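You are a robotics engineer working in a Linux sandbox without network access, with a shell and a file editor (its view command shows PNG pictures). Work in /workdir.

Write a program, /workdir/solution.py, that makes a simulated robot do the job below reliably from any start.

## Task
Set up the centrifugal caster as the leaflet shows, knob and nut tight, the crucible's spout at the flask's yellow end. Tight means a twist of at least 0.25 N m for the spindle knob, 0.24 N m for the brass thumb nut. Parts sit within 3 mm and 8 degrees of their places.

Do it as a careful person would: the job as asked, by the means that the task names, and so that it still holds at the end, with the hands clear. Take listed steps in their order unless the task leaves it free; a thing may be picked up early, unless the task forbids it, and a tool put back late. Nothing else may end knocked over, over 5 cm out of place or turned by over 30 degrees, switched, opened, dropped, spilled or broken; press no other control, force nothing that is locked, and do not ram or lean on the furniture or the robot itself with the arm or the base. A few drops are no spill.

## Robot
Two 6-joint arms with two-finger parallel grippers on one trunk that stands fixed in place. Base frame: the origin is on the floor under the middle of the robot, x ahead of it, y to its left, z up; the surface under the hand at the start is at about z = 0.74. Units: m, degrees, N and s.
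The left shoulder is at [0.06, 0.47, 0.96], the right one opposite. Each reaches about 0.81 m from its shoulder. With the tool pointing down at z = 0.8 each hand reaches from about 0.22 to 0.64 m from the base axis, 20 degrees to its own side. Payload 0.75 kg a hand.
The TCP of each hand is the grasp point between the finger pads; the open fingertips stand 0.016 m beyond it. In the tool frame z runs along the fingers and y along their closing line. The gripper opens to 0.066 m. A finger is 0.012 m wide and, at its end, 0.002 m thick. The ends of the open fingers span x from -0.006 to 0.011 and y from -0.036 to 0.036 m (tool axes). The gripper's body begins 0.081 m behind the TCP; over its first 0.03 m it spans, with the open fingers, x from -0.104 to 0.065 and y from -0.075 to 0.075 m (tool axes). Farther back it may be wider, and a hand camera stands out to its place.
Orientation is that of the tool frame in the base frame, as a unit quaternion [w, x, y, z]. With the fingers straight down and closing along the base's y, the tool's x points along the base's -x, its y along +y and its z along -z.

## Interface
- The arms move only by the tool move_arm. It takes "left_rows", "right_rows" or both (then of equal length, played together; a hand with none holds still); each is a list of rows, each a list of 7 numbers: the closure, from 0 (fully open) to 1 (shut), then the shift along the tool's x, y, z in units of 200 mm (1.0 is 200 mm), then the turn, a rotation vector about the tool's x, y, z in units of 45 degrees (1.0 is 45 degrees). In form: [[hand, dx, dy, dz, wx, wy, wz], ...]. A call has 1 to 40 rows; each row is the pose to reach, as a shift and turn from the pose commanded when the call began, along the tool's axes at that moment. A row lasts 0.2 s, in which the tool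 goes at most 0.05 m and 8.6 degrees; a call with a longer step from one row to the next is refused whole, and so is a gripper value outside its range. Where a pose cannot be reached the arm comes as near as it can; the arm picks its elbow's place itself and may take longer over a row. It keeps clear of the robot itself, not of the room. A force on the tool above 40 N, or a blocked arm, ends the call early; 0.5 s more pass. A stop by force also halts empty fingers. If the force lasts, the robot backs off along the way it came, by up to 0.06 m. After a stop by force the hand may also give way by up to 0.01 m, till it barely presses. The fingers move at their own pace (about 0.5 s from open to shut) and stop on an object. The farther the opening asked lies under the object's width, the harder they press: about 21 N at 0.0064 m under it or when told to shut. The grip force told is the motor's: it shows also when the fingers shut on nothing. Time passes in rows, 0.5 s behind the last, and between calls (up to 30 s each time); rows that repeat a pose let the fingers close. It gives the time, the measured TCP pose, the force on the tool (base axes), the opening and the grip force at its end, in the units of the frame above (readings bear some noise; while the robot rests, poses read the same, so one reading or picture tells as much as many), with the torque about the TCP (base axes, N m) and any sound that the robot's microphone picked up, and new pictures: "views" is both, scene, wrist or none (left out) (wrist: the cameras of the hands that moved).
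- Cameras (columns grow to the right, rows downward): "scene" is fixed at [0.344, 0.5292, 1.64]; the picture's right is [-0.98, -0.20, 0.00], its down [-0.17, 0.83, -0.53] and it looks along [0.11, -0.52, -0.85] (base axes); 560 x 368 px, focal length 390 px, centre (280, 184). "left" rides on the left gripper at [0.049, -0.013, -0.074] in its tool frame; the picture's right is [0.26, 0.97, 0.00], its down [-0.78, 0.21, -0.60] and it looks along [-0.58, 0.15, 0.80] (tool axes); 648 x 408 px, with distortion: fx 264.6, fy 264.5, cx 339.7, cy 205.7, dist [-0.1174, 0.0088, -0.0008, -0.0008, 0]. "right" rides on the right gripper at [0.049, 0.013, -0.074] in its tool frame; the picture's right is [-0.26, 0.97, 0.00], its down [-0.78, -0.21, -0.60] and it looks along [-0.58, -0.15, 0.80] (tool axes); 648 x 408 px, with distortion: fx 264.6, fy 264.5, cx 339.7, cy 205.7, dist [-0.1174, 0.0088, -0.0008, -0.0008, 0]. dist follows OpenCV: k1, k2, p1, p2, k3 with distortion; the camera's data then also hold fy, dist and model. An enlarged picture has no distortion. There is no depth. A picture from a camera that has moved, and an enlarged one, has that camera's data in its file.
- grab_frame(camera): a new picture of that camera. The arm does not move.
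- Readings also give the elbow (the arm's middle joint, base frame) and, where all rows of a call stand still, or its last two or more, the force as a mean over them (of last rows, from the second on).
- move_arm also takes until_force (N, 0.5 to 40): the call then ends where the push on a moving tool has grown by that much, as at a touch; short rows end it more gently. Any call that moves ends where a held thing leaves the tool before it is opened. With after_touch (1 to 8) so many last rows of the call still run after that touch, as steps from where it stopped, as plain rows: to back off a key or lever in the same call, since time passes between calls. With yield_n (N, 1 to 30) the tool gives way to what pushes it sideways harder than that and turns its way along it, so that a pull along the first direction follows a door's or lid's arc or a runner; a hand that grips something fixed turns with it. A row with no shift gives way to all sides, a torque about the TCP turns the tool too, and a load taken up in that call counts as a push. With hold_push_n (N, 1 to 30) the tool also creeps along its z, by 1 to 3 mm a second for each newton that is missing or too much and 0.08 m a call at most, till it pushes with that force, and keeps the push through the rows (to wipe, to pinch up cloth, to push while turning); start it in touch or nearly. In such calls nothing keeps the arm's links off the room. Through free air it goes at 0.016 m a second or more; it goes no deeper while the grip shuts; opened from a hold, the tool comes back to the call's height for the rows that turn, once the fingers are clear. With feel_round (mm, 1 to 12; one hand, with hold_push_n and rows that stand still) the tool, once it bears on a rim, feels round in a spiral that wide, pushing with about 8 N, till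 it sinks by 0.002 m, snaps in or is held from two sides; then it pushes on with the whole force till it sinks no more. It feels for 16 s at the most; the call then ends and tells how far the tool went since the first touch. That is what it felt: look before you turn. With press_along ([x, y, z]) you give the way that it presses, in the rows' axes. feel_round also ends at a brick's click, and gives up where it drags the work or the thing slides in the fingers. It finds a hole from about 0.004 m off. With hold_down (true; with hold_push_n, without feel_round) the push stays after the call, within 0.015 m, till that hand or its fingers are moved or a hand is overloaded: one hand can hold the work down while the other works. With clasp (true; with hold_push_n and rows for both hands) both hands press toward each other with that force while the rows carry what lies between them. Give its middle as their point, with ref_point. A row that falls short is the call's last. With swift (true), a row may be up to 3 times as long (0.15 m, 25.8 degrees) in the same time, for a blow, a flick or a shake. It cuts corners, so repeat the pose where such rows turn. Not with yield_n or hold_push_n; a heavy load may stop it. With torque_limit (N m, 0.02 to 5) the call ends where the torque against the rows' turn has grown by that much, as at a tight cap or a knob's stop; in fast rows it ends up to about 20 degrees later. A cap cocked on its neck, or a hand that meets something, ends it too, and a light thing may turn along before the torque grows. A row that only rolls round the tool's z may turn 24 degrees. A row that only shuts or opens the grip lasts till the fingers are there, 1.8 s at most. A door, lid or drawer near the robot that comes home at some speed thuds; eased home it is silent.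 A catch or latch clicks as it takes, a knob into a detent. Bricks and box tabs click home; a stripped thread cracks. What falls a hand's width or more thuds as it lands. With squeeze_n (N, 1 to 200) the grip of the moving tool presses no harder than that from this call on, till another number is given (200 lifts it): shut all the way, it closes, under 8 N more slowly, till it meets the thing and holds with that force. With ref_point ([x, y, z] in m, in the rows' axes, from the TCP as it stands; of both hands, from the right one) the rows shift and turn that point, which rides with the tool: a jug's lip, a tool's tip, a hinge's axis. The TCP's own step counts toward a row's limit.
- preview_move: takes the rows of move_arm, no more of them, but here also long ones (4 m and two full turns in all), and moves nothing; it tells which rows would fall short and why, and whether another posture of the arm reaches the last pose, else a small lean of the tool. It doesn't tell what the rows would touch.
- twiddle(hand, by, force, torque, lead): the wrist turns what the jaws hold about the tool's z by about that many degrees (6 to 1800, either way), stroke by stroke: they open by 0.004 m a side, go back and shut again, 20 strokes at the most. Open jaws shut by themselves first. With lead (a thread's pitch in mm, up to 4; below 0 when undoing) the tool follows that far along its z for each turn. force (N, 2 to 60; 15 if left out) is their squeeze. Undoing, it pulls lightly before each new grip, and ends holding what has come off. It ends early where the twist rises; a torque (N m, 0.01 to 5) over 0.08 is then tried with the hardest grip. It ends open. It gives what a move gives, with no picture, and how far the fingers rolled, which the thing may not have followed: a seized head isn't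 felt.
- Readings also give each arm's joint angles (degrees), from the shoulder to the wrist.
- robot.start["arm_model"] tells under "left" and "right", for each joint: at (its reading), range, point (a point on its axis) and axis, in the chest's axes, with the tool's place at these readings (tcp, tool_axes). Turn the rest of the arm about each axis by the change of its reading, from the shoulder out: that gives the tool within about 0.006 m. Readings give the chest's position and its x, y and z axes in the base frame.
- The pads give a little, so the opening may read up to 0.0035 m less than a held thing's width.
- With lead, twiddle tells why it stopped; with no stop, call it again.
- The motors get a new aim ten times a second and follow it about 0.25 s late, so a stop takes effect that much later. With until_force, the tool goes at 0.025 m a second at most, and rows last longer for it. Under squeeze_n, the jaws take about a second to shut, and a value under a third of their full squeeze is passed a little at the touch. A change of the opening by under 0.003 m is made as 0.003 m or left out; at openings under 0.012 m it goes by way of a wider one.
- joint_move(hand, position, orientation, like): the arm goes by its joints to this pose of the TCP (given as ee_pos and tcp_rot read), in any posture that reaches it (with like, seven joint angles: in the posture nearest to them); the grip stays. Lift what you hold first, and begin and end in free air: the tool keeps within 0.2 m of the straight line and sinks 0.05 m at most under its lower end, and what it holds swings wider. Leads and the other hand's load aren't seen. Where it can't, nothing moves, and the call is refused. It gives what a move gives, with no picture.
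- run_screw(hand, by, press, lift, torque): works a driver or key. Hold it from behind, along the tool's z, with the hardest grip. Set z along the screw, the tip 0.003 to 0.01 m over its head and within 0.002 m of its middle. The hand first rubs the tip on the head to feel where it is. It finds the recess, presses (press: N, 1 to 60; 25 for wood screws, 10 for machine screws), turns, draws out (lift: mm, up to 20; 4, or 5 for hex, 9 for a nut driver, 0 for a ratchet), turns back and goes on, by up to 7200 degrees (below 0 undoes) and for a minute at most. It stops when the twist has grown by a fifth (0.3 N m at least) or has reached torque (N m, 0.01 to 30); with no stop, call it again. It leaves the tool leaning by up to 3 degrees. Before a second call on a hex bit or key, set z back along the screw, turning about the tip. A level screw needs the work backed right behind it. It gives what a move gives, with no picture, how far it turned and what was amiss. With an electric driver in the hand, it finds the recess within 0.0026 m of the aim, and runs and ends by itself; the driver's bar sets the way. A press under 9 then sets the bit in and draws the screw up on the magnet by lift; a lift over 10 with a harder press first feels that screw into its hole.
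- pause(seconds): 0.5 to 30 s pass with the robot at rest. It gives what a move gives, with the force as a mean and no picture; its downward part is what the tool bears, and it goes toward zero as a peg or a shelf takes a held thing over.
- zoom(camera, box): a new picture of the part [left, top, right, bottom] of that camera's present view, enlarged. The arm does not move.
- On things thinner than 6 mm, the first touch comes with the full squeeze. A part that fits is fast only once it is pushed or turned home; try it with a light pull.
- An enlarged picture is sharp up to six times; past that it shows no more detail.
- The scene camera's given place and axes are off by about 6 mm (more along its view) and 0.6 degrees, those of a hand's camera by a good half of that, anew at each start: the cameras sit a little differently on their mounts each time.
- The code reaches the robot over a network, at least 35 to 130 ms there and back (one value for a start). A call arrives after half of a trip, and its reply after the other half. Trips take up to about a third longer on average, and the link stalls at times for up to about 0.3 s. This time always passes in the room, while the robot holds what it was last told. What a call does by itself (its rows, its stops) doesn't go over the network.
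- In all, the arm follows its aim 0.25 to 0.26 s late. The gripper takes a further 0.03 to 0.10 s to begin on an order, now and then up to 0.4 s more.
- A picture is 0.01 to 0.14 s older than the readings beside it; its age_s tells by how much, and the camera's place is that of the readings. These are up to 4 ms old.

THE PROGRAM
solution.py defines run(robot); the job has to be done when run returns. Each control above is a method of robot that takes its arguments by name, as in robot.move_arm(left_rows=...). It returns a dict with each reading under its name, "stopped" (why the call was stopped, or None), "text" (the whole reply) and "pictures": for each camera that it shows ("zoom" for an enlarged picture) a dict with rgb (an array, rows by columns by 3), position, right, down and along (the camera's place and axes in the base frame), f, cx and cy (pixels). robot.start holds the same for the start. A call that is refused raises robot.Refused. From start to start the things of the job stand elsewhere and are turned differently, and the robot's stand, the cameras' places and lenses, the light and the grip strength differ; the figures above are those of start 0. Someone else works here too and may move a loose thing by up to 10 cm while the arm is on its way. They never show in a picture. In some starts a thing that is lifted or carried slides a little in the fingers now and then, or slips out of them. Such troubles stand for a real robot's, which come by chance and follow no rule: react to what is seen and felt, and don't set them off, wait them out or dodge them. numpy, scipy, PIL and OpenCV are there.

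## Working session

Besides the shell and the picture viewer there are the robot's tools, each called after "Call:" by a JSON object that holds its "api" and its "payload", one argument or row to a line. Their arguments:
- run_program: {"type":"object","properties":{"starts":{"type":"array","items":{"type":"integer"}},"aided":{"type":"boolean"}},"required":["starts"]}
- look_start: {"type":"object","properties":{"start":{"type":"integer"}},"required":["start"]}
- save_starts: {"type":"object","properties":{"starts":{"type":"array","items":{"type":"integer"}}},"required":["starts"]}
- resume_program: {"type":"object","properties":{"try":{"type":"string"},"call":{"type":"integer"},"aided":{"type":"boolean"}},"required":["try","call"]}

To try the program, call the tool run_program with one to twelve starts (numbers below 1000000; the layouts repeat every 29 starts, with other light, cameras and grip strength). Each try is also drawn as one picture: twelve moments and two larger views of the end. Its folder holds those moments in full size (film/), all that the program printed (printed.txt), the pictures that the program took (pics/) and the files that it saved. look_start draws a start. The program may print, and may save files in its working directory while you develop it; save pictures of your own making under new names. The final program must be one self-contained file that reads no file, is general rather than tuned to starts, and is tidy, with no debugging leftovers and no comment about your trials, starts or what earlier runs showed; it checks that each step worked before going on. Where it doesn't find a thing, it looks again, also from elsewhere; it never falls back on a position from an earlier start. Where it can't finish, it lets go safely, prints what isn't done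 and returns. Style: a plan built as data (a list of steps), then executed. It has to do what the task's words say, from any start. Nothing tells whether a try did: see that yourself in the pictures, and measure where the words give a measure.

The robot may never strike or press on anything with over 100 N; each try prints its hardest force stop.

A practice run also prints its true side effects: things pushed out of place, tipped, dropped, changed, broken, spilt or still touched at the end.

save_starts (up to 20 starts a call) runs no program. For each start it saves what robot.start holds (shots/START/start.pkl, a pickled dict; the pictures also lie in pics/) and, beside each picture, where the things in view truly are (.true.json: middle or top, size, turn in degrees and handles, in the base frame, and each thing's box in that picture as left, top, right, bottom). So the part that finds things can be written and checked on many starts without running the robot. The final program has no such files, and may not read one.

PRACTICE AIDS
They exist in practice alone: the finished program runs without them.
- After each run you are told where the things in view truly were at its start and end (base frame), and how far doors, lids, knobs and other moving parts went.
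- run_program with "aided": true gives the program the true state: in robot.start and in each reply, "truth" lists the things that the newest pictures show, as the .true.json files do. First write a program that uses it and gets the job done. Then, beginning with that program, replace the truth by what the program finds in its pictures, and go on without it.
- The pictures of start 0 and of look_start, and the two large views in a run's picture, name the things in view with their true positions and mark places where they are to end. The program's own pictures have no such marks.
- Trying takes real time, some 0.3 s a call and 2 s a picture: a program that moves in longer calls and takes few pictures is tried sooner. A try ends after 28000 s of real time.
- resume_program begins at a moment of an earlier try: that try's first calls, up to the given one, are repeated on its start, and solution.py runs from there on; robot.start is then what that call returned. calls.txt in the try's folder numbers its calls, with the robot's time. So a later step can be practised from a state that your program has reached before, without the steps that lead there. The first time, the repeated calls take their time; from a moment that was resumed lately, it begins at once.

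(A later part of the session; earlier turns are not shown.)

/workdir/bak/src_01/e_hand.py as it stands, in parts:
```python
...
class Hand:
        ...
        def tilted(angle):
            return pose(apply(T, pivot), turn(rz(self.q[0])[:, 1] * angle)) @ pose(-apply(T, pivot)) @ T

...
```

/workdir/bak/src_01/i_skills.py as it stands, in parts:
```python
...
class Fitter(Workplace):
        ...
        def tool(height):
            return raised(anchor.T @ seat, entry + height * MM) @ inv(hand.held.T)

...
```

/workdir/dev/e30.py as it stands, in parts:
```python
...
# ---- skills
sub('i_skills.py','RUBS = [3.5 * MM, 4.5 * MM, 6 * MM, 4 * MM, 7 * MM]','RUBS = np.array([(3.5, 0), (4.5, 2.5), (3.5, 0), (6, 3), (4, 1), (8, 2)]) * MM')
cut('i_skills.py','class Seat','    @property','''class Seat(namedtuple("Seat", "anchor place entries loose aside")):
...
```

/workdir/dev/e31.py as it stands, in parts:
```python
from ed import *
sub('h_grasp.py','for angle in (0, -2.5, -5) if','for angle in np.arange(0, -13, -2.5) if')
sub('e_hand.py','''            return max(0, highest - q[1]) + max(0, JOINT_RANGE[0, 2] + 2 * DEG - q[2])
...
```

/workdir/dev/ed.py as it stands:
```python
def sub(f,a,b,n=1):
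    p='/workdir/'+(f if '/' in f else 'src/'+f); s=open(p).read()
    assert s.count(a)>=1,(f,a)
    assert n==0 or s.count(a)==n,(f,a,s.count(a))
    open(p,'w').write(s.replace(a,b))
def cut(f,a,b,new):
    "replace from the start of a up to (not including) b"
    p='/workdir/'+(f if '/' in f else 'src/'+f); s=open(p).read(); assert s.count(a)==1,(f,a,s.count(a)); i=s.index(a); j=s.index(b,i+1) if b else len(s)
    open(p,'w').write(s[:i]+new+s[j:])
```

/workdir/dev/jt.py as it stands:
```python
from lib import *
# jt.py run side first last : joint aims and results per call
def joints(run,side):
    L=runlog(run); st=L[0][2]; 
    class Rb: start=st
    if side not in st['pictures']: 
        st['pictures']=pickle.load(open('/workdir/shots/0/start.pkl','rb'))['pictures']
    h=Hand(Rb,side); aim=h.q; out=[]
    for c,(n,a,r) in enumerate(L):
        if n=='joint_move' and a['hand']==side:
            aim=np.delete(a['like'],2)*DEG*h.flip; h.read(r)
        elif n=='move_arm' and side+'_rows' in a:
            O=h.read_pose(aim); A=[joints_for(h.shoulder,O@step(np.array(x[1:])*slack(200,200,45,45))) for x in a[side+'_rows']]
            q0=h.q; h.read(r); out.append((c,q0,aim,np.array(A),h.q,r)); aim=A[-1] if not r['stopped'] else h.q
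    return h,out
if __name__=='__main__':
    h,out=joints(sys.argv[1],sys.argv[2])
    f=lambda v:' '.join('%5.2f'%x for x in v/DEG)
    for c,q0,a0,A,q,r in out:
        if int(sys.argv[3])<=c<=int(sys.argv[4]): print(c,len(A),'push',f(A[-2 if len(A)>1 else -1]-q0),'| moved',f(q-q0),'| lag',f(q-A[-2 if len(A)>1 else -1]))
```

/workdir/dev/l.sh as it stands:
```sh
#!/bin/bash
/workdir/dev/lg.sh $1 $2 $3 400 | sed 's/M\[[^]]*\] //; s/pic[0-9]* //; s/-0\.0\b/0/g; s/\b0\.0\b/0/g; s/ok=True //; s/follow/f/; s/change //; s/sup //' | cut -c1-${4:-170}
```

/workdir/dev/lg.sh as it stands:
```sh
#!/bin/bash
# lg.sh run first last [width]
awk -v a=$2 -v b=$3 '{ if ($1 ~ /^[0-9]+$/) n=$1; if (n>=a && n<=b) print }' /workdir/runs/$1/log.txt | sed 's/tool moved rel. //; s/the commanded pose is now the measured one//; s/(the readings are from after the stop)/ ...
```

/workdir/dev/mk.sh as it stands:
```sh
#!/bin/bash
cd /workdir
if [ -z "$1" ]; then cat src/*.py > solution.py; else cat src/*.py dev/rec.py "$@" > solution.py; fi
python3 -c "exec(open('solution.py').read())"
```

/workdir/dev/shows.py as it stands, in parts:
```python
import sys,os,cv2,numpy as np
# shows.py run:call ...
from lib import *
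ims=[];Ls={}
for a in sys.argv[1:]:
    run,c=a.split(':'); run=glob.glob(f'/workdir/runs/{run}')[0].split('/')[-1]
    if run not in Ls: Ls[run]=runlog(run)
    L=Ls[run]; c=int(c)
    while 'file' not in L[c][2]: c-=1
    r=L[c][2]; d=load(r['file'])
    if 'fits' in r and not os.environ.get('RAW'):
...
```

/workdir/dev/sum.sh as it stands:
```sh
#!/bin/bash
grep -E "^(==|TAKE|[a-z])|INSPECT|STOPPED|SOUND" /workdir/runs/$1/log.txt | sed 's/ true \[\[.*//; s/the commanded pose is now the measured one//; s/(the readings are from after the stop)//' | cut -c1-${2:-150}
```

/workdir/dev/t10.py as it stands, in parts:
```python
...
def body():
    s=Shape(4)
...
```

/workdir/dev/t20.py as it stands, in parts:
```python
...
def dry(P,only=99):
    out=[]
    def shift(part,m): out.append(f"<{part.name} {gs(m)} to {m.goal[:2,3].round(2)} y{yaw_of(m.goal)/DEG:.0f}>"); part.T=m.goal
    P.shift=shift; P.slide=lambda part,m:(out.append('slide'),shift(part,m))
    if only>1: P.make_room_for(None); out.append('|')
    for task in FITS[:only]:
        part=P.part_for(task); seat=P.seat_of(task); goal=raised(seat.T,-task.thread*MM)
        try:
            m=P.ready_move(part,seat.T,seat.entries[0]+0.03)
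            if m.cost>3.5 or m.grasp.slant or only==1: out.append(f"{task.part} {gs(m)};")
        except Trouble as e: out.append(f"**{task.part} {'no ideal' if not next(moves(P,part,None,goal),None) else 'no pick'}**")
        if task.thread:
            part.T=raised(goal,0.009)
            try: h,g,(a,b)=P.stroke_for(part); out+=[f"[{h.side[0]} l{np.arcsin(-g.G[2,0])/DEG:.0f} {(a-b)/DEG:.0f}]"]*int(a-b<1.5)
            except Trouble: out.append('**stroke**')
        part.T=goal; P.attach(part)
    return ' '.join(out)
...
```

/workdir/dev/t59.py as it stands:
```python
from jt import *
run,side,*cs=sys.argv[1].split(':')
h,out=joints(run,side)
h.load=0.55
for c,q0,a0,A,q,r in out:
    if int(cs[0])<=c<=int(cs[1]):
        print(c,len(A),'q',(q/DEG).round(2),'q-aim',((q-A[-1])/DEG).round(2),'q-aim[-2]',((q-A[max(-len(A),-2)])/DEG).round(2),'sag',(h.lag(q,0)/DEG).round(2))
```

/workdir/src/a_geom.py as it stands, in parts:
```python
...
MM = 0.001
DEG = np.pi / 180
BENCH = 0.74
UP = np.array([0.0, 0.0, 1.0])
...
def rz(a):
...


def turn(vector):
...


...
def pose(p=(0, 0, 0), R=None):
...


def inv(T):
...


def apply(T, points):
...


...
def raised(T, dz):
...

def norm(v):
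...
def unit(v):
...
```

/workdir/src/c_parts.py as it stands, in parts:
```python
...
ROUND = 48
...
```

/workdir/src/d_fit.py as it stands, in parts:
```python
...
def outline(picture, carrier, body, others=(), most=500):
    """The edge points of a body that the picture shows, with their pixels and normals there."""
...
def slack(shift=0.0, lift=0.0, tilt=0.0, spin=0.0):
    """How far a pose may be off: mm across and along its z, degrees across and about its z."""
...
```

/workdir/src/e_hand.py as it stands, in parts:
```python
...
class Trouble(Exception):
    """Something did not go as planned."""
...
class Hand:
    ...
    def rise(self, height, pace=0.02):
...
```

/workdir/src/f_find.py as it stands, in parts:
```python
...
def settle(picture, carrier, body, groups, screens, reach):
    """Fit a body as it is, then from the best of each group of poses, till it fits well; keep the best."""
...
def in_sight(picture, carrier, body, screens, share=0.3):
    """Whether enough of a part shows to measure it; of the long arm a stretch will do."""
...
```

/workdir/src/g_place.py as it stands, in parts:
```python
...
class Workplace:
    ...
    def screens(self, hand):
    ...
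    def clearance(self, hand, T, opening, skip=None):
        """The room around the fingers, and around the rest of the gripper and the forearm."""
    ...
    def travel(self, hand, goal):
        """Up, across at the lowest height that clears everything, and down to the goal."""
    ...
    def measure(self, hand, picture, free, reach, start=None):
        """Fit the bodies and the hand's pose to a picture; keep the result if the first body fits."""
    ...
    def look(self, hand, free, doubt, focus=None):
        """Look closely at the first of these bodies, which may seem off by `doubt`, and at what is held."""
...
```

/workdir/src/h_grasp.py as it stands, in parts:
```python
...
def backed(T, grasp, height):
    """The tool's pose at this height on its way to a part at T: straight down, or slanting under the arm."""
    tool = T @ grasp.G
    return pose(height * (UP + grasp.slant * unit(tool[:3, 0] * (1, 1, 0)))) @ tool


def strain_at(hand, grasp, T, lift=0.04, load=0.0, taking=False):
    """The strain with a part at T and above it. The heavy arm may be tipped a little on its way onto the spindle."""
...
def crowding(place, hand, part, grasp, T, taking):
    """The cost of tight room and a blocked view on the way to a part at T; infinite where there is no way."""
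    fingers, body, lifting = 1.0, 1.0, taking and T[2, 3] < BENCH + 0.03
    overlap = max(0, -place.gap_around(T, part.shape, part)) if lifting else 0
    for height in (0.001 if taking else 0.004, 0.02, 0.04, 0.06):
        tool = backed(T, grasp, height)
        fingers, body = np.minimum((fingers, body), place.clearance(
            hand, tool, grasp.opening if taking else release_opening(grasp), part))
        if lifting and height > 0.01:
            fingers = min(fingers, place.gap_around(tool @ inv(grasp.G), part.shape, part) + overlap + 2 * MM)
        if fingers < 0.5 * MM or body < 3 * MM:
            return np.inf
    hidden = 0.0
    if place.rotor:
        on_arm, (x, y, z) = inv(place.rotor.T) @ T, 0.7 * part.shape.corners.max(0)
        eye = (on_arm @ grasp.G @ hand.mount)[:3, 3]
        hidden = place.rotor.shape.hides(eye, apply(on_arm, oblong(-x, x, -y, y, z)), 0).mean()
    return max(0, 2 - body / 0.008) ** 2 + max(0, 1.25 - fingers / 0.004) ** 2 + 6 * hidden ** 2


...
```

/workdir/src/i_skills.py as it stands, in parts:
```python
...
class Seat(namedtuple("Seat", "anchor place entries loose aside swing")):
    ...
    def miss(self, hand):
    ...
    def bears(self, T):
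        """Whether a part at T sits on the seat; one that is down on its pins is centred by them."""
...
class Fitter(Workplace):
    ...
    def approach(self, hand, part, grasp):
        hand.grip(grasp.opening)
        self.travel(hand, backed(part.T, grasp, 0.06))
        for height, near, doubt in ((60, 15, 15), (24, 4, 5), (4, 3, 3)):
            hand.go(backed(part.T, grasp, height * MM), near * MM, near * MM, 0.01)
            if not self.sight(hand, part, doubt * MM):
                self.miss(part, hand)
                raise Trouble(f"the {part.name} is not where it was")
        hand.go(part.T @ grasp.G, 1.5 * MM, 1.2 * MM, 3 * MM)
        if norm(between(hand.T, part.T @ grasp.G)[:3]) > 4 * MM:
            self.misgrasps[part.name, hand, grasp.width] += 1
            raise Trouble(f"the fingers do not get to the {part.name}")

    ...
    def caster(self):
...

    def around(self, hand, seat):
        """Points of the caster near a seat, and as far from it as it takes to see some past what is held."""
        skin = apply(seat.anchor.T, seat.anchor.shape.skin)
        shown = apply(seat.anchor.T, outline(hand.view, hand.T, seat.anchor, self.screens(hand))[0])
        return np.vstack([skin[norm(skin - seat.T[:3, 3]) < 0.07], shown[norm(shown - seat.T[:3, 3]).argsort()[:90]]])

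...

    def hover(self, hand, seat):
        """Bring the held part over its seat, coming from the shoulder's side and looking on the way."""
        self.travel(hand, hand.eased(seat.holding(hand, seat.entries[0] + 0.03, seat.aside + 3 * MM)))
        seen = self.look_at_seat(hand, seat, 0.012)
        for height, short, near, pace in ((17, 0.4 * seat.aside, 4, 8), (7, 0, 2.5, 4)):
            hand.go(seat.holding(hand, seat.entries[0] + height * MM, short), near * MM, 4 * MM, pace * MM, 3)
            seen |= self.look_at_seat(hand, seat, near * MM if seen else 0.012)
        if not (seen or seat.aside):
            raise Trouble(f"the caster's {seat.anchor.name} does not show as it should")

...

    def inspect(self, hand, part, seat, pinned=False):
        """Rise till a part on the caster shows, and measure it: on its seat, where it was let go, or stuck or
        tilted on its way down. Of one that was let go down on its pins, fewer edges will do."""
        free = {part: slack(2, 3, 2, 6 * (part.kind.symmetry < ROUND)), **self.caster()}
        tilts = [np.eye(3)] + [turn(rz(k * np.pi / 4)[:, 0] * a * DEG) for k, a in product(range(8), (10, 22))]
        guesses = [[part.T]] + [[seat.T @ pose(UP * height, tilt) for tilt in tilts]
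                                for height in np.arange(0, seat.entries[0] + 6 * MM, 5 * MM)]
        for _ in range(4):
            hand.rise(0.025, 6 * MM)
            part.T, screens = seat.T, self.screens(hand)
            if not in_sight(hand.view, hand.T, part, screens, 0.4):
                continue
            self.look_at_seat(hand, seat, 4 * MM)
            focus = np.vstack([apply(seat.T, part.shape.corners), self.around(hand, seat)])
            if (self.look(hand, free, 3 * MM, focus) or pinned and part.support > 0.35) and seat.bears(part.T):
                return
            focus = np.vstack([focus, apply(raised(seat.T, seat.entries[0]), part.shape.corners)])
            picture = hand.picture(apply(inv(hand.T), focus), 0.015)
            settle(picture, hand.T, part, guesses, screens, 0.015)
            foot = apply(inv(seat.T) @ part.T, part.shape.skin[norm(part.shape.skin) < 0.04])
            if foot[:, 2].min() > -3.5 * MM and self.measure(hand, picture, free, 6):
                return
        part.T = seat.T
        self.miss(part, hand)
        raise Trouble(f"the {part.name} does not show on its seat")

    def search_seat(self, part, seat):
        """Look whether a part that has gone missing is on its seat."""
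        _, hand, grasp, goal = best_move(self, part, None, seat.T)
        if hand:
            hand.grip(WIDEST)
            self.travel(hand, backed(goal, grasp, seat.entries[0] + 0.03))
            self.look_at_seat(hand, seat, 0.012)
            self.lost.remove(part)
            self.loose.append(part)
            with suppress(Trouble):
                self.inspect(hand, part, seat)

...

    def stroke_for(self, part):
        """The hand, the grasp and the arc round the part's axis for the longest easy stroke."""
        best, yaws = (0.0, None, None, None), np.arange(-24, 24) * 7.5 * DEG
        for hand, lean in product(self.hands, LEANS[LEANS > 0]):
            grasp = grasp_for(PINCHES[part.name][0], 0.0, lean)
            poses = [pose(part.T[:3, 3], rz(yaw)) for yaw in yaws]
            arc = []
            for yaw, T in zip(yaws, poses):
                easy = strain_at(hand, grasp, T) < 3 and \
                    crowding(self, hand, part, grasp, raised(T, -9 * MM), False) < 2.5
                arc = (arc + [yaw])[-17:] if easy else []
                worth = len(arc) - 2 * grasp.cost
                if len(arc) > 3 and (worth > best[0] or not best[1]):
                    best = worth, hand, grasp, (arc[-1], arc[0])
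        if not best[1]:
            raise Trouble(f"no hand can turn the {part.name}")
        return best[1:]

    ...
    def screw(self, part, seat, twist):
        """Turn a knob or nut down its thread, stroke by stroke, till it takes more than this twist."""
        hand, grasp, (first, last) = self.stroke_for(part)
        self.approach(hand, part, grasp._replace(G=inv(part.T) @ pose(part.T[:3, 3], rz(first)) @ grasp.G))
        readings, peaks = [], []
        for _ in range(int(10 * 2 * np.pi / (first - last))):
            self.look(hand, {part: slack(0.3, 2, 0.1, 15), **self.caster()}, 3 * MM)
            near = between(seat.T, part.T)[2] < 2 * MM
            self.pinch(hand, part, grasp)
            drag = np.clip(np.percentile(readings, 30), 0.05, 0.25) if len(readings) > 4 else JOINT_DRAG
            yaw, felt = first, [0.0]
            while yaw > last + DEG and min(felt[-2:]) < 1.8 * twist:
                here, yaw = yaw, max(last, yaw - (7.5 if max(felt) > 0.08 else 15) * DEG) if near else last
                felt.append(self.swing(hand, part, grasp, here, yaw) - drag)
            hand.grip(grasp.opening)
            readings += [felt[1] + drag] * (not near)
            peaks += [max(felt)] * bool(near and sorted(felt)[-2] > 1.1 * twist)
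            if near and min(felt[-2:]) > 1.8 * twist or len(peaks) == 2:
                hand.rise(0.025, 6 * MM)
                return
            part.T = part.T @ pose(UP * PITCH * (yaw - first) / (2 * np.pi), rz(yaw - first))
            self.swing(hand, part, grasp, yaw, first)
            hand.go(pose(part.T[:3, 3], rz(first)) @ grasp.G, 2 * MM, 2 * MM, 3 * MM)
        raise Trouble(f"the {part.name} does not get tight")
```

View /workdir/dev/a.png

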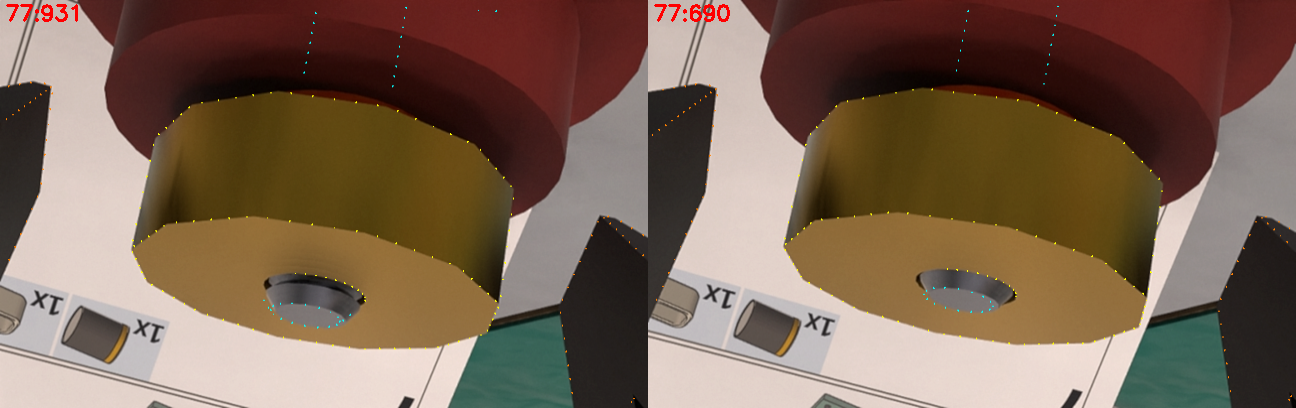

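```bash
cd /workdir && dev/l.sh 034_start73 612 628 190 | grep -v "r arm"; echo; dev/l.sh 034_start80 640 655 190 | grep -v "r arm"; echo; dev/l.sh 034_start75 411 432 190 | grep -v "l arm"; echo;  dev/l.sh 034_start72 384 403 150
```

```text
  612 r held cradle 0.97/337 (-0.1 -0.2 -0.1)(0.3 -0.2 -0.2) at (306.5 -439.6 761.0) tilt 0.4 true [[0.309, -0.437, 0.773] y95.0 t0 z[0.761, 0.786]]
  613 r f 8 to (306.0 -435.8 921.4) miss (-1.0 0.4 0.2)(0 -0.1 0.2) F(-0.9 -1.1 -1.4) gap 55.9/29.9
  614 r f 17 to (513.2 -190.1 869.8) miss (0.4 1.4 -0.2)(0.1 0.1 0.1) F(-1.3 -1.7 -1.9) gap 55.9/30.5
  615 r held cradle 0.96/337 (0 0.1 -0.1)(-0.2 0.3 0.1) at (513.7 -192.3 849.2) tilt 0.6 true [[0.51, -0.187, 0.861] y92.0 t1 z[0.848, 0.874]]
  616 r f 3 to (509.2 -187.9 855.4) miss (-0.4 0 -2.5)(-0.1 0.1 0.1) F(-0.2 0.1 -2.1) gap 55.9/30.0
  617 r held cradle 0.98/337 (0 -0.1 0)(0.2 -0.4 -0.1) at (508.6 -191.3 832.5) tilt 1.4 true [[0.504, -0.184, 0.842] y90.0 t2 z[0.829, 0.855]]
  618 r f 3 to (509.9 -188.3 844.0) miss (1.2 -0.4 2.3)(-0.1 0 0.2) F(-6.9 -4.6 -1.5) gap 55.9/30.3
  619 r held cradle 0.98/337 (0 0.1 0)(-0.1 0.1 0) at (511.1 -192.1 825.5) tilt 1.6 true [[0.506, -0.186, 0.836] y90.0 t3 z[0.823, 0.85]]
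  620 r rub 3.5 (0.7 1.2 3.7)->(0.2 0 -6.2) tilt 0.3 F(-1.0 -1.0 3.4) gap 55.9/30.5
  621 r held cradle 0.96/337 (0.1 0 -0.1)(0 0.8 0) at (510.4 -191.7 814.6) tilt 0.7 true [[0.506, -0.187, 0.826] y90.0 t1 z[0.814, 0.839]]
  622 r f 1 to (509.5 -187.8 833.6) miss (0.4 0.1 1.3)(0.3 -0.3 0) F(2.3 0.4 0.5) gap 55.9/29.9
  623 r grip 66 F(2.7 2.1 -0.1) gap 65.9/0
  624 r f 5 to (510.1 -187.6 859.9) miss (0.8 0.8 -2.0)(-0.1 0.1 0.1) F(-2.8 -0.9 -1.9) gap 65.9/0
  626 r cradle 0.95/337 (-0.1 0.7 0.6)(-0.2 0.4 -0.1)
  627 r cradle 0.93/337 (0 0 0)(0 0 0)
  INSPECT cradle miss (-2.3 -0.1 6.3)(-0.5 2.6 0) 0.93 true [[0.506, -0.187, 0.826] y90.0 t0 z[0.814, 0.839]]
fit the cradle: the cradle does not sit right
== RECOVER: call 627 t=1124.5
  628 l grip 60 F(0.7 -0.6 1.0) gap 60.3/0

  640 r f 8 to (344.5 -252.8 919.7) miss (0.3 -0.5 -0.1)(0.1 0 0) F(-1.8 -1.7 -3.6) gap 55.8/23.1
  641 r f 11 to (458.0 -201.3 870.9) miss (0.3 0.7 1.3)(0.1 0.1 -0.2) F(1.8 1.8 -0.5) gap 55.8/22.9
  642 r held cradle 0.95/337 (0 0 0)(0.1 0.1 0) at (458.1 -204.3 853.0) tilt 0.3 true [[0.453, -0.189, 0.866] y-90.0 t0 z[0.853, 0.878]]
  643 r f 3 to (461.1 -199.6 856.9) miss (0 0.3 0.9)(0 0.1 -0.1) F(-1.8 -1.9 -1.9) gap 55.8/23.0
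  644 r held cradle 0.93/337 (0 0 0)(0.1 0 0) at (461.5 -202.6 838.7) tilt 0.6 true [[0.456, -0.187, 0.85] y-90.0 t1 z[0.837, 0.862]]
  645 r f 3 to (461.2 -199.6 847.2) miss (-0.2 -0.5 -0.2)(-0.1 0.1 0.1) F(-3.1 -2.6 -1.9) gap 55.8/22.9
  646 r held cradle 0.94/337 (0 0 0)(0 0 0) at (460.8 -203.8 828.0) tilt 0.2 true [[0.455, -0.188, 0.839] y-90.0 t0 z[0.827, 0.852]]
  647 r rub 3.5 (-0.2 -1.2 7.3)->(0.6 -0.2 -5.8) tilt 0.5 F(-2.3 -1.5 3.2) gap 55.8/22.5
  648 r held cradle 0.92/337 (0.1 0 -0.1)(0.1 0.8 0) at (461.8 -203.2 814.7) tilt 0.6 true [[0.456, -0.187, 0.826] y-90.0 t0 z[0.814, 0.839]]
  649 r f 2 to (461.5 -199.0 829.8) miss (0.5 -0.8 3.4)(0.1 -0.3 -0.1) F(-4.0 -3.4 2.8) gap 55.8/23.3
  650 r grip 66 F(-2.7 -2.4 -1.2) gap 65.8/0
  651 r f 5 to (461.9 -199.5 858.4) miss (0.6 0.6 -1.4)(0 -0.1 0) F(1.8 1.2 -1.2) gap 65.8/0
  653 r cradle 0.93/337 (-0.5 0 -2.4)(1.5 -0.1 0.1)
  654 r cradle 0.91/337 (0 0 0)(0 0 0)
  INSPECT cradle miss (-1.2 -0.7 3.6)(0.2 1.8 -0.1) 0.91 true [[0.456, -0.187, 0.826] y-90.0 t0 z[0.814, 0.839]]
fit the cradle: the cradle does not sit right
== RECOVER: call 654 t=1109.3
  655 l grip 60 F(-1.2 -0.6 -0.5) gap 60.1/0.2

  411 l held large weight 0.86/173 (0 0 0.1)(0 0.1 0) at (566.2 196.3 895.2) tilt 0.3 true [[0.556, 0.175, 0.82] y-77.0 t0 z[0.814, 0.826]] [[0.553, 0.176, 0.901] y-148.0 t0 z[0.894, 0.907]]
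  412 l f 2 to (570.0 193.9 900.7) miss (0.3 0 2.0)(-0.1 -0.4 0.1) F(2.4 -0.8 -0.4) gap 51.5/33.1
  413 l held large weight 0.87/174 (0 0 0)(0 -0.1 0) at (569.2 194.5 886.0) tilt 0.5 true [[0.556, 0.175, 0.82] y-77.0 t0 z[0.814, 0.826]] [[0.556, 0.175, 0.891] y-148.0 t1 z[0.884, 0.897]]
  414 l f 3 to (570.2 193.8 890.6) miss (-0.6 -0.3 -1.4)(0.1 0.2 0.1) F(-6.9 4.0 -3.9) gap 51.5/32.6
  415 l held large weight 0.85/174 (0 0 0)(0 0 0) at (567.9 194.4 872.5) tilt 0.3 true [[0.556, 0.175, 0.82] y-77.0 t0 z[0.814, 0.826]] [[0.556, 0.174, 0.878] y-148.0 t0 z[0.872, 0.884]]
  416 l rub 3.5 (0.5 -0.7 5.3)->(0.7 -0.2 -8.5) tilt 0.7 F(3.0 -0.8 -0.2) gap 51.5/33.0
  417 l held large weight 0.87/174 (0 0 0)(0 -0.1 0) at (568.8 194.7 859.0) tilt 0.7 true [[0.556, 0.175, 0.82] y-77.0 t0 z[0.814, 0.826]] [[0.556, 0.175, 0.865] y-148.0 t0 z[0.858, 0.871]]
  418 l f 7 to (569.8 193.9 860.3) miss (0.9 0.1 -0.2)(-0.1 0 0) F(3.3 -1.8 -2.7) gap 51.5/33.0
  419 l f 7 to (569.8 193.9 844.2) miss (0.6 -1.0 0.4)(0.1 0 0) F(0.7 0.5 -2.8) gap 51.5/32.7
  420 l grip 62 F(-0.6 -0.2 -0.3) gap 62.5/0.1
  421 l f 5 to (570.7 192.4 869.9) miss (0.4 1.2 -1.2)(0.1 -0.1 0.1) F(0 0.7 -0.9) gap 62.5/0.1
  423 l large weight ok=False 0.34/160 (0 0 0)(0 0 0)
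  424 l large weight 0.77/166 (-1.7 -0.5 1.2)(0.1 -0.8 0)
  INSPECT large weight miss (12.3 -8.2 52.9)(-30.6 17.4 1.9) 0.77 true [[0.556, 0.175, 0.82] y-77.0 t0 z[0.814, 0.826]] [[0.555, 0.174, 0.832] y-148.0 t0 z[0.826, 0.838]]
fit the large weight: the large weight does not sit right
== RECOVER: call 424 t=713.5
  425 l grip 66 F(-3.7 2.5 -1.4) gap 66.0/0.1
  426 l f 7 to (570.9 194.2 928.7) miss (-0.3 0.6 0.8)(0.1 0 0) F(-8.6 3.6 -3.3) gap 66.0/0
  427 r grip 62 F(0.3 -0.4 -1.8) gap 62.5/0.1
TAKE large weight l cost 2.3 w52 lean 40 cant 0 slant 0 at (568.0 180.3 879.1) to (568.5 195.1 826.3)
  428 l f 8 to (575.9 182.6 956.2) miss (1.0 -0.1 0.4)(0.1 0 0.2) F(3.2 -1.9 0.1) gap 66.0/0
  429 l large weight ok=False 0.31/186 (0 0 0)(0 0 0)
fit the large weight: the large weight is not where it was
== RECOVER: call 429 t=722.0
  430 r grip 66 F(-0.9 1.2 -1.0) gap 66.0/0
  431 l f 11 to (470.0 150.0 1020.0) miss (-0.3 0.3 1.6)(0 -0.2 -0.2) F(3.2 -2.2 1.1) gap 66.0/0.1

  384 l f 18 to (403.6 -132.9 818.6) miss (-0.4 -0.9 0.5)(-0.1 -0.2 -0.2) F(3.6 -9.4 0) gap 58.0/0.1
  385 l small weight 0.95/171 (-5.2 -5.4 0.3)(0 0 0)
  386 l f 4 to (408.5 -127.8 782.6) miss (0.8 0.3 0.8)(0 -0.1 0) F(1.6 -3.2 -0.6) gap 58.0/0
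  387 l small weight 0.97/184 (-0.2 -0.1 0.1)(0 0 0)
  388 l f 3 to (408.7 -127.8 762.6) miss (0 -1.8 3.9)(-0.1 -0.1 -0.2) F(-2.3 5.6 1.0) gap 58.0/0
  389 l f 1 to (408.7 -127.8 762.6) miss (-0.4 -2.0 1.9)(-0.3 0.1 0.2) F(-0.1 -0.7 -0.1) gap 58.0/0
  390 l small weight 0.98/184 (0 0 0.2)(0 0 0)
  391 l f 3 to (408.7 -127.8 758.6) miss (-0.5 -2.0 5.6)(-0.4 -0.3 -0.2) F(-0.1 -2.4 0.1) gap 58.0/0
  392 l f 2 to (408.7 -127.8 758.6) miss (-1.0 -2.1 4.7)(-0.6 -0.1 -0.2) F(0.6 -1.8 -0.3) gap 58.0/0
  393 l f 3 to (408.7 -127.8 757.1) miss (-0.8 -2.3 5.9)(-0.2 -0.1 0.2) F(-4.3 5.0 5.9) gap 58.0/0.1
  394 l f 3 to (408.7 -127.8 755.6) miss (-1.1 -2.6 7.2)(-0.4 -0.1 0) F(-5.9 8.0 8.7) gap 58.0/0
  395 l f 4 to (408.7 -127.8 754.1) miss (-1.1 -3.0 8.0)(-0.4 -0.4 -0.3) F(-6.1 9.6 2.0) gap 58.0/0.1
fit the small weight: the fingers do not get to the small weight
== RECOVER: call 395 t=693.5
  396 l grip 66 F(-6.6 10.4 3.2) gap 65.2/0.1
  397 l f 6 to (404.3 -132.9 822.0) miss (2.3 2.0 -3.5)(0.1 -0.2 0.1) F(4.3 -7.7 -0.2) gap 65.9/0.1
  398 r grip 66 F(-0.3 -0.4 0.7) gap 65.5/0
TAKE small weight r cost 2.7 w40 lean 44 cant 0 slant 0 at (410.9 -130.8 740.0) to (510.0 82.2 838.7)
  399 r grip 58 F(0.3 -0.9 0.6) gap 57.6/0
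  400 l f 22 to (280.0 420.0 1060.0) miss (-0.4 1.8 -2.6)(0 0.1 0.3) F(-1.5 1.5 -1.7) gap 65.9/0.1
  401 r f 21 to (407.5 -128.1 818.3) miss (-0.3 0.2 -1.3)(0 -0.1 -0.2) F(-0.6 -2.0 -0.5) gap 57.6/0.1
  402 r small weight ok=False 0.20/184 (0 0 0)(0 0 0)
fit the small weight: the small weight is not where it was
== RECOVER: call 402 t=709.6
  403 r grip 66 F(-0.2 -0.9 -0.5) gap 65.5/0.1
```

```bash
cd /workdir/dev && python3 t59.py 034_start72:left:384:397 | cut -c1-110; ../dev/sum.sh 034_start72 | grep "TAKE small"; python3 shows.py 034_start73:625 034_start73:626 034_start80:652 034_start80:653; ../dev/l.sh 034_start73 621 627 190 | grep "r arm";  ../dev/l.sh 034_start80 648 655 190 | grep "r arm"
```

```text
384 20 q [-63.89  58.4   50.25  14.19  31.03 -12.63] q-aim [-0.08  1.88  0.49  0.1  -0.17  0.09] q-aim[-2] [ 0
386 6 q [-63.06  61.43  51.32  14.78  27.13 -13.13] q-aim [0.04 1.8  0.48 0.02 0.03 0.08] q-aim[-2] [-0.1   0.
388 5 q [-63.17  63.74  50.08  15.22  25.99 -13.5 ] q-aim [-0.07  1.73 -0.02 -0.22  0.47  0.47] q-aim[-2] [-0.
389 3 q [-63.21  63.95  50.1   15.38  25.7  -14.2 ] q-aim [-0.13  1.91 -0.13 -0.12  0.28 -0.13] q-aim[-2] [-0.
391 5 q [-63.24  63.9   50.42  15.79  25.2  -14.1 ] q-aim [-0.18  1.37  0.28  0.1   0.12  0.06] q-aim[-2] [-0.
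392 4 q [-63.2   63.92  50.61  15.28  24.88 -13.82] q-aim [-0.17  1.26  0.48 -0.37 -0.21  0.34] q-aim[-2] [-0.
393 5 q [-63.34  64.21  49.92  16.1   25.7  -14.78] q-aim [-0.34  1.26 -0.07  0.32  0.62 -0.5 ] q-aim[-2] [-0.
394 5 q [-63.28  64.16  50.13  15.59  25.31 -14.22] q-aim [-0.34  0.92  0.12 -0.14  0.48 -0.03] q-aim[-2] [-0.
395 6 q [-63.32  64.28  50.13  15.91  25.03 -14.18] q-aim [-0.42  0.7   0.18  0.1   0.38  0.05] q-aim[-2] [-0.
396 1 q [-63.58  64.33  50.    15.4   25.1  -13.9 ] q-aim [-0.68  0.76  0.05 -0.41  0.45  0.33] q-aim[-2] [-0.
397 8 q [-63.36  57.99  51.41  13.69  29.9  -11.71] q-aim [-0.04  1.37  0.61  0.32 -0.25 -0.13] q-aim[-2] [-0.
TAKE small weight l cost 2.4 w40 lean 40 cant 0 slant 0 at (405.8 -135.9 740.0) to (510.0 82.2 838.7)
TAKE small weight r cost 2.7 w40 lean 44 cant 0 slant 0 at (410.9 -130.8 740.0) to (510.0 82.2 838.7)
TAKE small weight l cost 1.1 w40 lean 20 cant 0 slant 0 at (359.3 -72.4 740.0) to (510.0 82.2 838.7)
  621 r arm 0.82/207 (0.4 -0.1 -1.8)(1.1 0 0.1)
  625 r arm 0.87/257 (0.2 0.4 -0.6)(0.1 0 0)
  648 r arm 0.84/279 (-0.1 -0.5 1.0)(-0.3 0 0)
  652 r arm 0.86/272 (0.1 0.4 0.5)(-0.3 0.1 0.1)
```

View /workdir/dev/a.png

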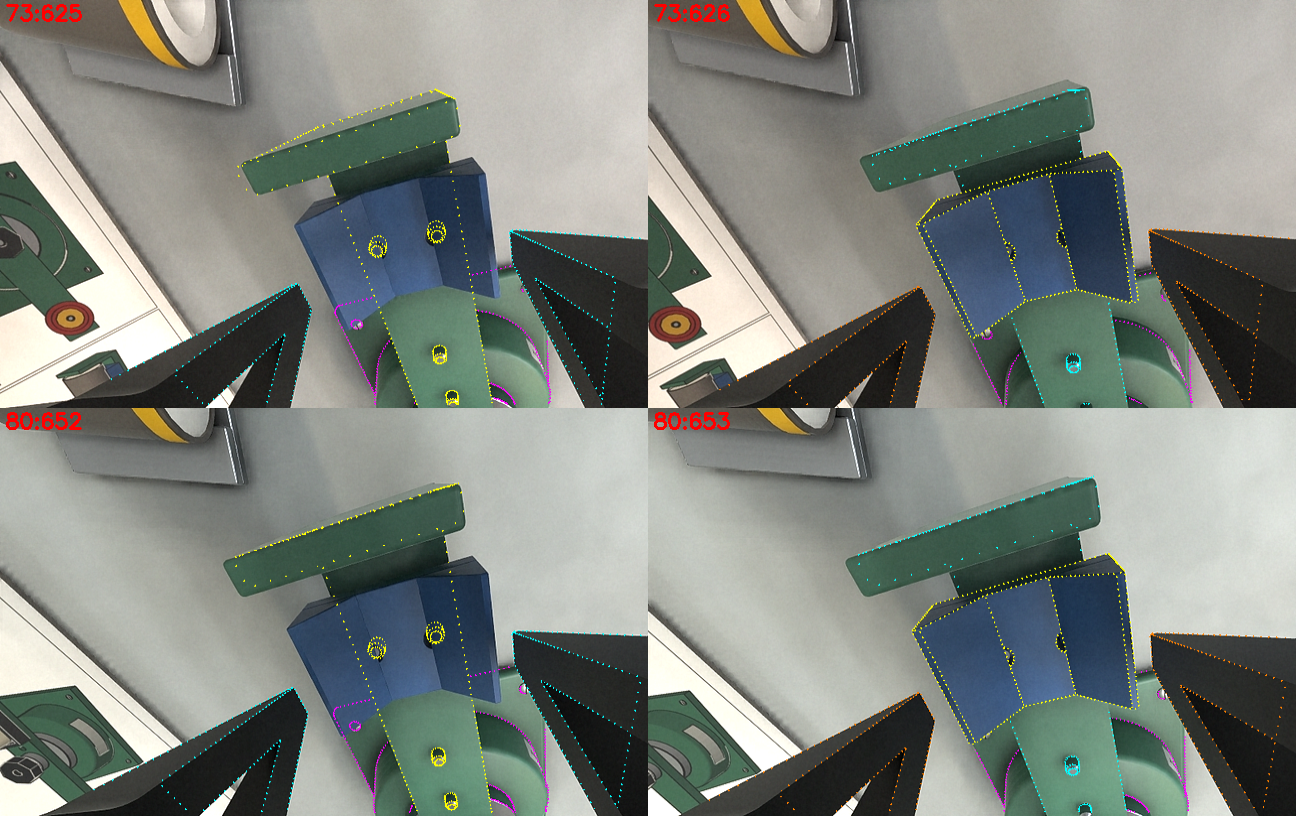

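```bash
cd /workdir/dev && python3 - <<'E'
from ed import *
sub('h_grasp.py','''    return pose(height * (UP + grasp.slant * unit(tool[:3, 0] * (1, 1, 0)))) @ tool''','''    return pose(height * UP + min(height, 0.06) * grasp.slant * unit(tool[:3, 0] * (1, 1, 0))) @ tool''')
sub('h_grasp.py','''    for height in (0.001 if taking else 0.004, 0.02, 0.04, 0.06):
''','''    for height in (0.001 if taking else 0.004, *np.arange(0.02, max(0.07, BENCH + 0.13 - T[2, 3]), 0.02)):
''')
sub('i_skills.py','''        self.travel(hand, backed(part.T, grasp, 0.06))
        for height, near''','''        tight = [height for height in np.arange(0.06, 0.15, 0.02)
                 if min(self.clearance(hand, backed(part.T, grasp, height), grasp.opening, part)) < 0.012]
        self.travel(hand, backed(part.T, grasp, max(tight, default=0.04) + 0.02))
        if tight:
            self.look_at_caster(hand, self.rotor or self.base, hand.T[:3, 3], 0.012)
        for height, near''')
cut('i_skills.py','    def around(self, hand, seat):','    def hover(','''    def around(self, hand, body, spot):
        """Points of a body near a spot, and as far from it as it takes to see some past what is held."""
        skin = apply(body.T, body.shape.skin)
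        shown = apply(body.T, outline(hand.view, hand.T, body, self.screens(hand))[0])
        return np.vstack([skin[norm(skin - spot) < 0.07], shown[norm(shown - spot).argsort()[:90]]])

    def look_at_caster(self, hand, body, spot, doubt):
        focus = self.around(hand, body, spot)
        return len(focus) > 0 and self.look(hand, {body: None, **self.caster()}, doubt, focus)

    def look_at_seat(self, hand, seat, doubt):
        return self.look_at_caster(hand, seat.anchor, seat.T[:3, 3], doubt)

''')
cut('i_skills.py','    def inspect(self','    def search_seat(','''    def inspect(self, hand, part, seat, pinned=False):
        """Rise till a part shows on its seat, or till two looks agree on where it is stuck or tilted.
        Of one that was let go down on its pins, fewer edges will do."""
        free, astray = {part: slack(2, 3, 2, 6 * (part.kind.symmetry < ROUND)), **self.caster()}, []
        tilts = [np.eye(3)] + [turn(rz(k * np.pi / 4)[:, 0] * a * DEG) for k, a in product(range(8), (10, 22))]
        guesses = [[part.T]] + [[seat.T @ pose(UP * height, tilt) for tilt in tilts]
                                for height in np.arange(0, seat.entries[0] + 6 * MM, 5 * MM)]
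        for _ in range(5):
            hand.rise(0.025, 6 * MM)
            part.T, screens = seat.T, self.screens(hand)
            if not in_sight(hand.view, hand.T, part, screens, 0.4):
                continue
            self.look_at_seat(hand, seat, 4 * MM)
            focus = np.vstack([apply(seat.T, part.shape.corners), self.around(hand, seat.anchor, seat.T[:3, 3])])
            if (self.look(hand, free, 3 * MM, focus) or pinned and part.support > 0.3) and seat.bears(part.T):
                return
            focus = np.vstack([focus, apply(raised(seat.T, seat.entries[0]), part.shape.corners)])
            picture = hand.picture(apply(inv(hand.T), focus), 0.015)
            settle(picture, hand.T, part, [[T] for T in astray] + guesses, screens, 0.015)
            foot = apply(inv(seat.T) @ part.T, part.shape.skin[norm(part.shape.skin) < 0.04])
            if foot[:, 2].min() > -3.5 * MM and self.measure(hand, picture, free, 6):
                if seat.bears(part.T) or any(norm((part.T - T)[:3, 3]) < 3.5 * MM for T in astray):
                    return
                astray.append(part.T)
        part.T = seat.T
        self.miss(part, hand)
        raise Trouble(f"the {part.name} does not show on its seat")

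''')
sub('i_skills.py','def stroke_for(self, part):','def stroke_for(self, part, seat):')
sub('i_skills.py','''            poses = [pose(part.T[:3, 3], rz(yaw)) for yaw in yaws]
            arc = []
            for yaw, T in zip(yaws, poses):
                easy = strain_at(hand, grasp, T) < 3 and \\
                    crowding(self, hand, part, grasp, raised(T, -9 * MM), False) < 2.5
''','''            arc = []
            for yaw in yaws:
                easy = strain_at(hand, grasp, pose(part.T[:3, 3], rz(yaw))) < 3 and \\
                    crowding(self, hand, part, grasp, pose(seat.T[:3, 3], rz(yaw)), False) < 2.5
''')
sub('i_skills.py','self.stroke_for(part)','self.stroke_for(part, seat)')
sub('i_skills.py','''        readings, peaks = [], []
''','''        readings, peaks = [], 0
''')
sub('i_skills.py','''            peaks += [max(felt)] * bool(near and sorted(felt)[-2] > 1.1 * twist)
            if near and min(felt[-2:]) > 1.8 * twist or len(peaks) == 2:''','''            peaks += near * min(2, sum(torque > 1.05 * twist for torque in felt))
            if near and min(felt[-2:]) > 1.8 * twist or peaks >= 4:''')
sub('dev/t20.py','P.stroke_for(part)','P.stroke_for(part,seat._replace(place=raised(seat.place,-task.thread*MM)))')
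E
(python3 t20.py $(seq 0 14) > /tmp/a.txt 2>&1 & python3 t20.py $(seq 15 28) > /tmp/b.txt 2>&1; wait); cat /tmp/a.txt /tmp/b.txt | cut -c1-330
```

```text
0 [0.555 0.055] | arm l6.0 w40 l40 c4; carriage r3.9 w4 l36; crucible r5.2 w38 l32 c-7; <flask r3.6 w50 l18 c22 to [ 0.5  -0.25] y90> 12s
1 [ 0.505 -0.095] <collar l0.6 w32 l12 to [ 0.38 -0.03] y-75> <large weight l0.5 w52 l28 to [0.54 0.12] y45> <carriage r1.4 w50 l4 to [ 0.42 -0.33] y90> | <cradle r1.6 w40 l32 to [ 0.38 -0.2 ] y-150> 17s
2 [0.505 0.005] <small weight l0.4 w40 l8 to [0.44 0.25] y60> | arm r3.7 w40 l24 c-4; 13s
3 [0.555 0.005] <large weight l1.0 w52 l32 to [ 0.42 -0.03] y-150> <carriage r0.6 w50 l12 to [ 0.58 -0.28] y0> | arm r6.2 w40 l40 c-4; [l l40 82] <flask r3.3 w50 l-12 to [ 0.4  -0.08] y-90> 14s
4 [0.455 0.005] <large weight l0.6 w52 l-0 to [0.32 0.2 ] y-105> | <arm r1.0 w40 l-4 c8 to [ 0.28 -0.  ] y-75> 16s
5 [0.455 0.005] | arm r4.2 w40 l24 c8; <cradle r1.1 w40 l24 to [ 0.32 -0.08] y30> 12s
6 [0.455 0.055] | slide <arm l54.3 w40 l8 to [0.55 0.19] y118> <arm l3.7 w40 l-8 to [0.28 0.12] y-105> 15s
7 [0.505 0.105] | <crucible r0.4 w38 l-0 to [ 0.34 -0.1 ] y-90> <flask r3.7 w50 l28 to [ 0.52 -0.2 ] y120> 14s
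8 [0.505 0.055] <large weight l0.2 w52 l8 to [0.5  0.37] y-45> <small weight r1.5 w40 l12 to [ 0.4 -0. ] y180> | crucible r3.5 w38 l-24; 17s
9 [0.555 0.005] <large weight l-0.1 w52 l8 to [0.56 0.22] y105> <small weight l1.2 w40 l36 to [0.6 0.3] y-60> <carriage r3.0 w4 l36 to [ 0.46 -0.15] y90> | arm r6.1 w40 l40 c-4; [l l40 82] <flask r3.1 w50 l-0 to [ 0.61 -0.29] y-146> 14s
10 [0.605 0.055] <small weight l0.3 w40 l20 to [0.6  0.27] y-60> | slide <arm r48.3 w40 l16 to [ 0.42 -0.1 ] y172> <arm r7.9 w40 l24 to [0.46 0.07] y-105> arm l12.4 w40 l47 c8; [l l40 75] cradle r12.8 w56 l36 c-7; carriage r5.4 w4 l48; <crucible r1.6 w38 l8 to [ 0.44 -0.28] y180> crucible r7.2 w53 l48; <flask r3.7 w50 l8 to [ 0.
11 [0.555 0.005] | <collar l-0.2 w32 l8 to [0.4  0.02] y150> <crucible r0.1 w38 l-0 to [ 0.54 -0.33] y-150> <cradle r0.3 w56 l4 to [ 0.46 -0.15] y-90> <arm l6.7 w40 l32 to [ 0.36 -0.18] y105> arm r5.5 w40 l40 c-4; [l l40 82] crucible r3.6 w38 l24 c-7; 12s
12 [0.505 0.055] <small weight l0.6 w40 l16 to [0.36 0.1 ] y75> <carriage r1.2 w50 l24 to [ 0.36 -0.  ] y-90> | flask r3.6 w50 l-0 c-8; 12s
13 [0.505 0.055] <carriage r1.8 w50 l12 to [ 0.4  -0.15] y150> <collar l2.0 w32 l40 to [0.54 0.35] y165> | <cradle r1.2 w40 l28 to [ 0.36 -0.05] y90> 13s
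14 [ 0.505 -0.045] <large weight r1.6 w52 l8 to [ 0.38 -0.  ] y165> | 13s
15 [ 0.505 -0.045] <large weight l0.1 w52 l8 to [0.46 0.17] y-30> <small weight l0.7 w40 l24 to [0.54 0.25] y-90> | 14s
16 [ 0.455 -0.095] <large weight l0.1 w52 l12 to [0.44 0.12] y-45> <cradle r0.2 w56 l-0 to [ 0.42 -0.38] y0> | 14s
17 [0.555 0.055] slide <collar l63.3 w0 l32 to [0.64 0.19] y-167> <collar l1.1 w32 l24 to [0.58 0.3 ] y165> <large weight l0.3 w52 l8 to [0.5  0.35] y-30> <cradle r1.0 w40 l12 to [ 0.46 -0.18] y60> | <arm l3.8 w40 l16 to [0.42 0.15] y45> arm l5.0 w40 l40 c4; carriage r4.1 w4 l32; crucible r5.1 w53 l40; <flask r1.9 w50 l8 to [ 0.
18 [0.455 0.005] <collar l0.6 w32 l8 to [0.5  0.27] y180> | 18s
19 [0.605 0.005] <small weight l0.9 w40 l24 to [0.48 0.02] y120> <carriage r2.6 w50 l4 to [ 0.42 -0.23] y-120> | arm r15.8 w40 l47 c-8; [l l48 52] <cradle r1.5 w56 l20 to [ 0.64 -0.3 ] y180> cradle r5.4 w56 l-24 c7; carriage r3.8 w4 l36; crucible r5.8 w53 l32; <flask r2.5 w50 l-8 c8 to [ 0.53 -0.22] y-168> flask r4.5 w50 l24 c-8
20 [0.555 0.055] <small weight l0.1 w40 l8 to [0.46 0.2 ] y75> <carriage r1.6 w4 l20 to [ 0.56 -0.2 ] y150> | arm l5.9 w40 l36 c4; <cradle r0.4 w40 l8 to [ 0.46 -0.1 ] y-60> carriage r3.6 w4 l36; crucible r4.9 w53 l40; <flask r3.6 w50 l20 c8 to [ 0.5  -0.25] y90> 19s
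21 [ 0.505 -0.095] <small weight l0.3 w40 l16 to [0.5  0.12] y30> <carriage r0.4 w50 l-0 to [ 0.38 -0.28] y-120> | <knob l-0.0 w41 l8 to [0.34 0.05] y-135> 9s
22 [ 0.455 -0.045] <collar l0.1 w32 l8 to [0.32 0.02] y90> | <arm r3.6 w40 l24 c4 to [ 0.28 -0.03] y-75> 11s
23 [ 0.555 -0.045] <carriage r1.5 w50 l20 to [ 0.6  -0.33] y90> <cradle r0.7 w56 l8 to [ 0.48 -0.18] y180> | arm r4.0 w40 l32 c-4; knob l3.6 w41 l48; 7s
24 [ 0.455 -0.095] | 9s
25 [0.505 0.055] <large weight l0.3 w52 l8 to [0.4  0.22] y135> <carriage r1.2 w50 l8 to [ 0.44 -0.2 ] y90> <cradle r0.6 w56 l20 to [ 0.52 -0.23] y0> | <flask r3.7 w50 l24 to [ 0.52 -0.25] y90> 21s
26 [0.555 0.055] <flask r4.1 w50 l32 to [ 0.58 -0.25] y-60> | arm l5.9 w40 l36 c4; <cradle l0.2 w56 l8 to [0.4  0.05] y-90> carriage r4.2 w4 l32; crucible r5.6 w38 l32 c-7; 15s
27 [0.555 0.055] <large weight l0.2 w52 l12 to [0.56 0.37] y150> <carriage r2.0 w50 l24 to [ 0.54 -0.25] y180> | arm l6.4 w40 l40 c4; carriage r3.6 w4 l36; crucible r5.0 w53 l40; <flask r3.7 w50 l28 to [ 0.54 -0.25] y120> 15s
28 [0.505 0.155] <carriage r0.9 w4 l28 to [0.4  0.02] y-60> | <cradle r2.0 w56 l28 to [0.36 0.12] y-120> <flask r3.2 w50 l16 to [ 0.38 -0.05] y0> 23s
```

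```bash
cd /workdir && dev/mk.sh dev/full.py
```

```text
(no output)
```

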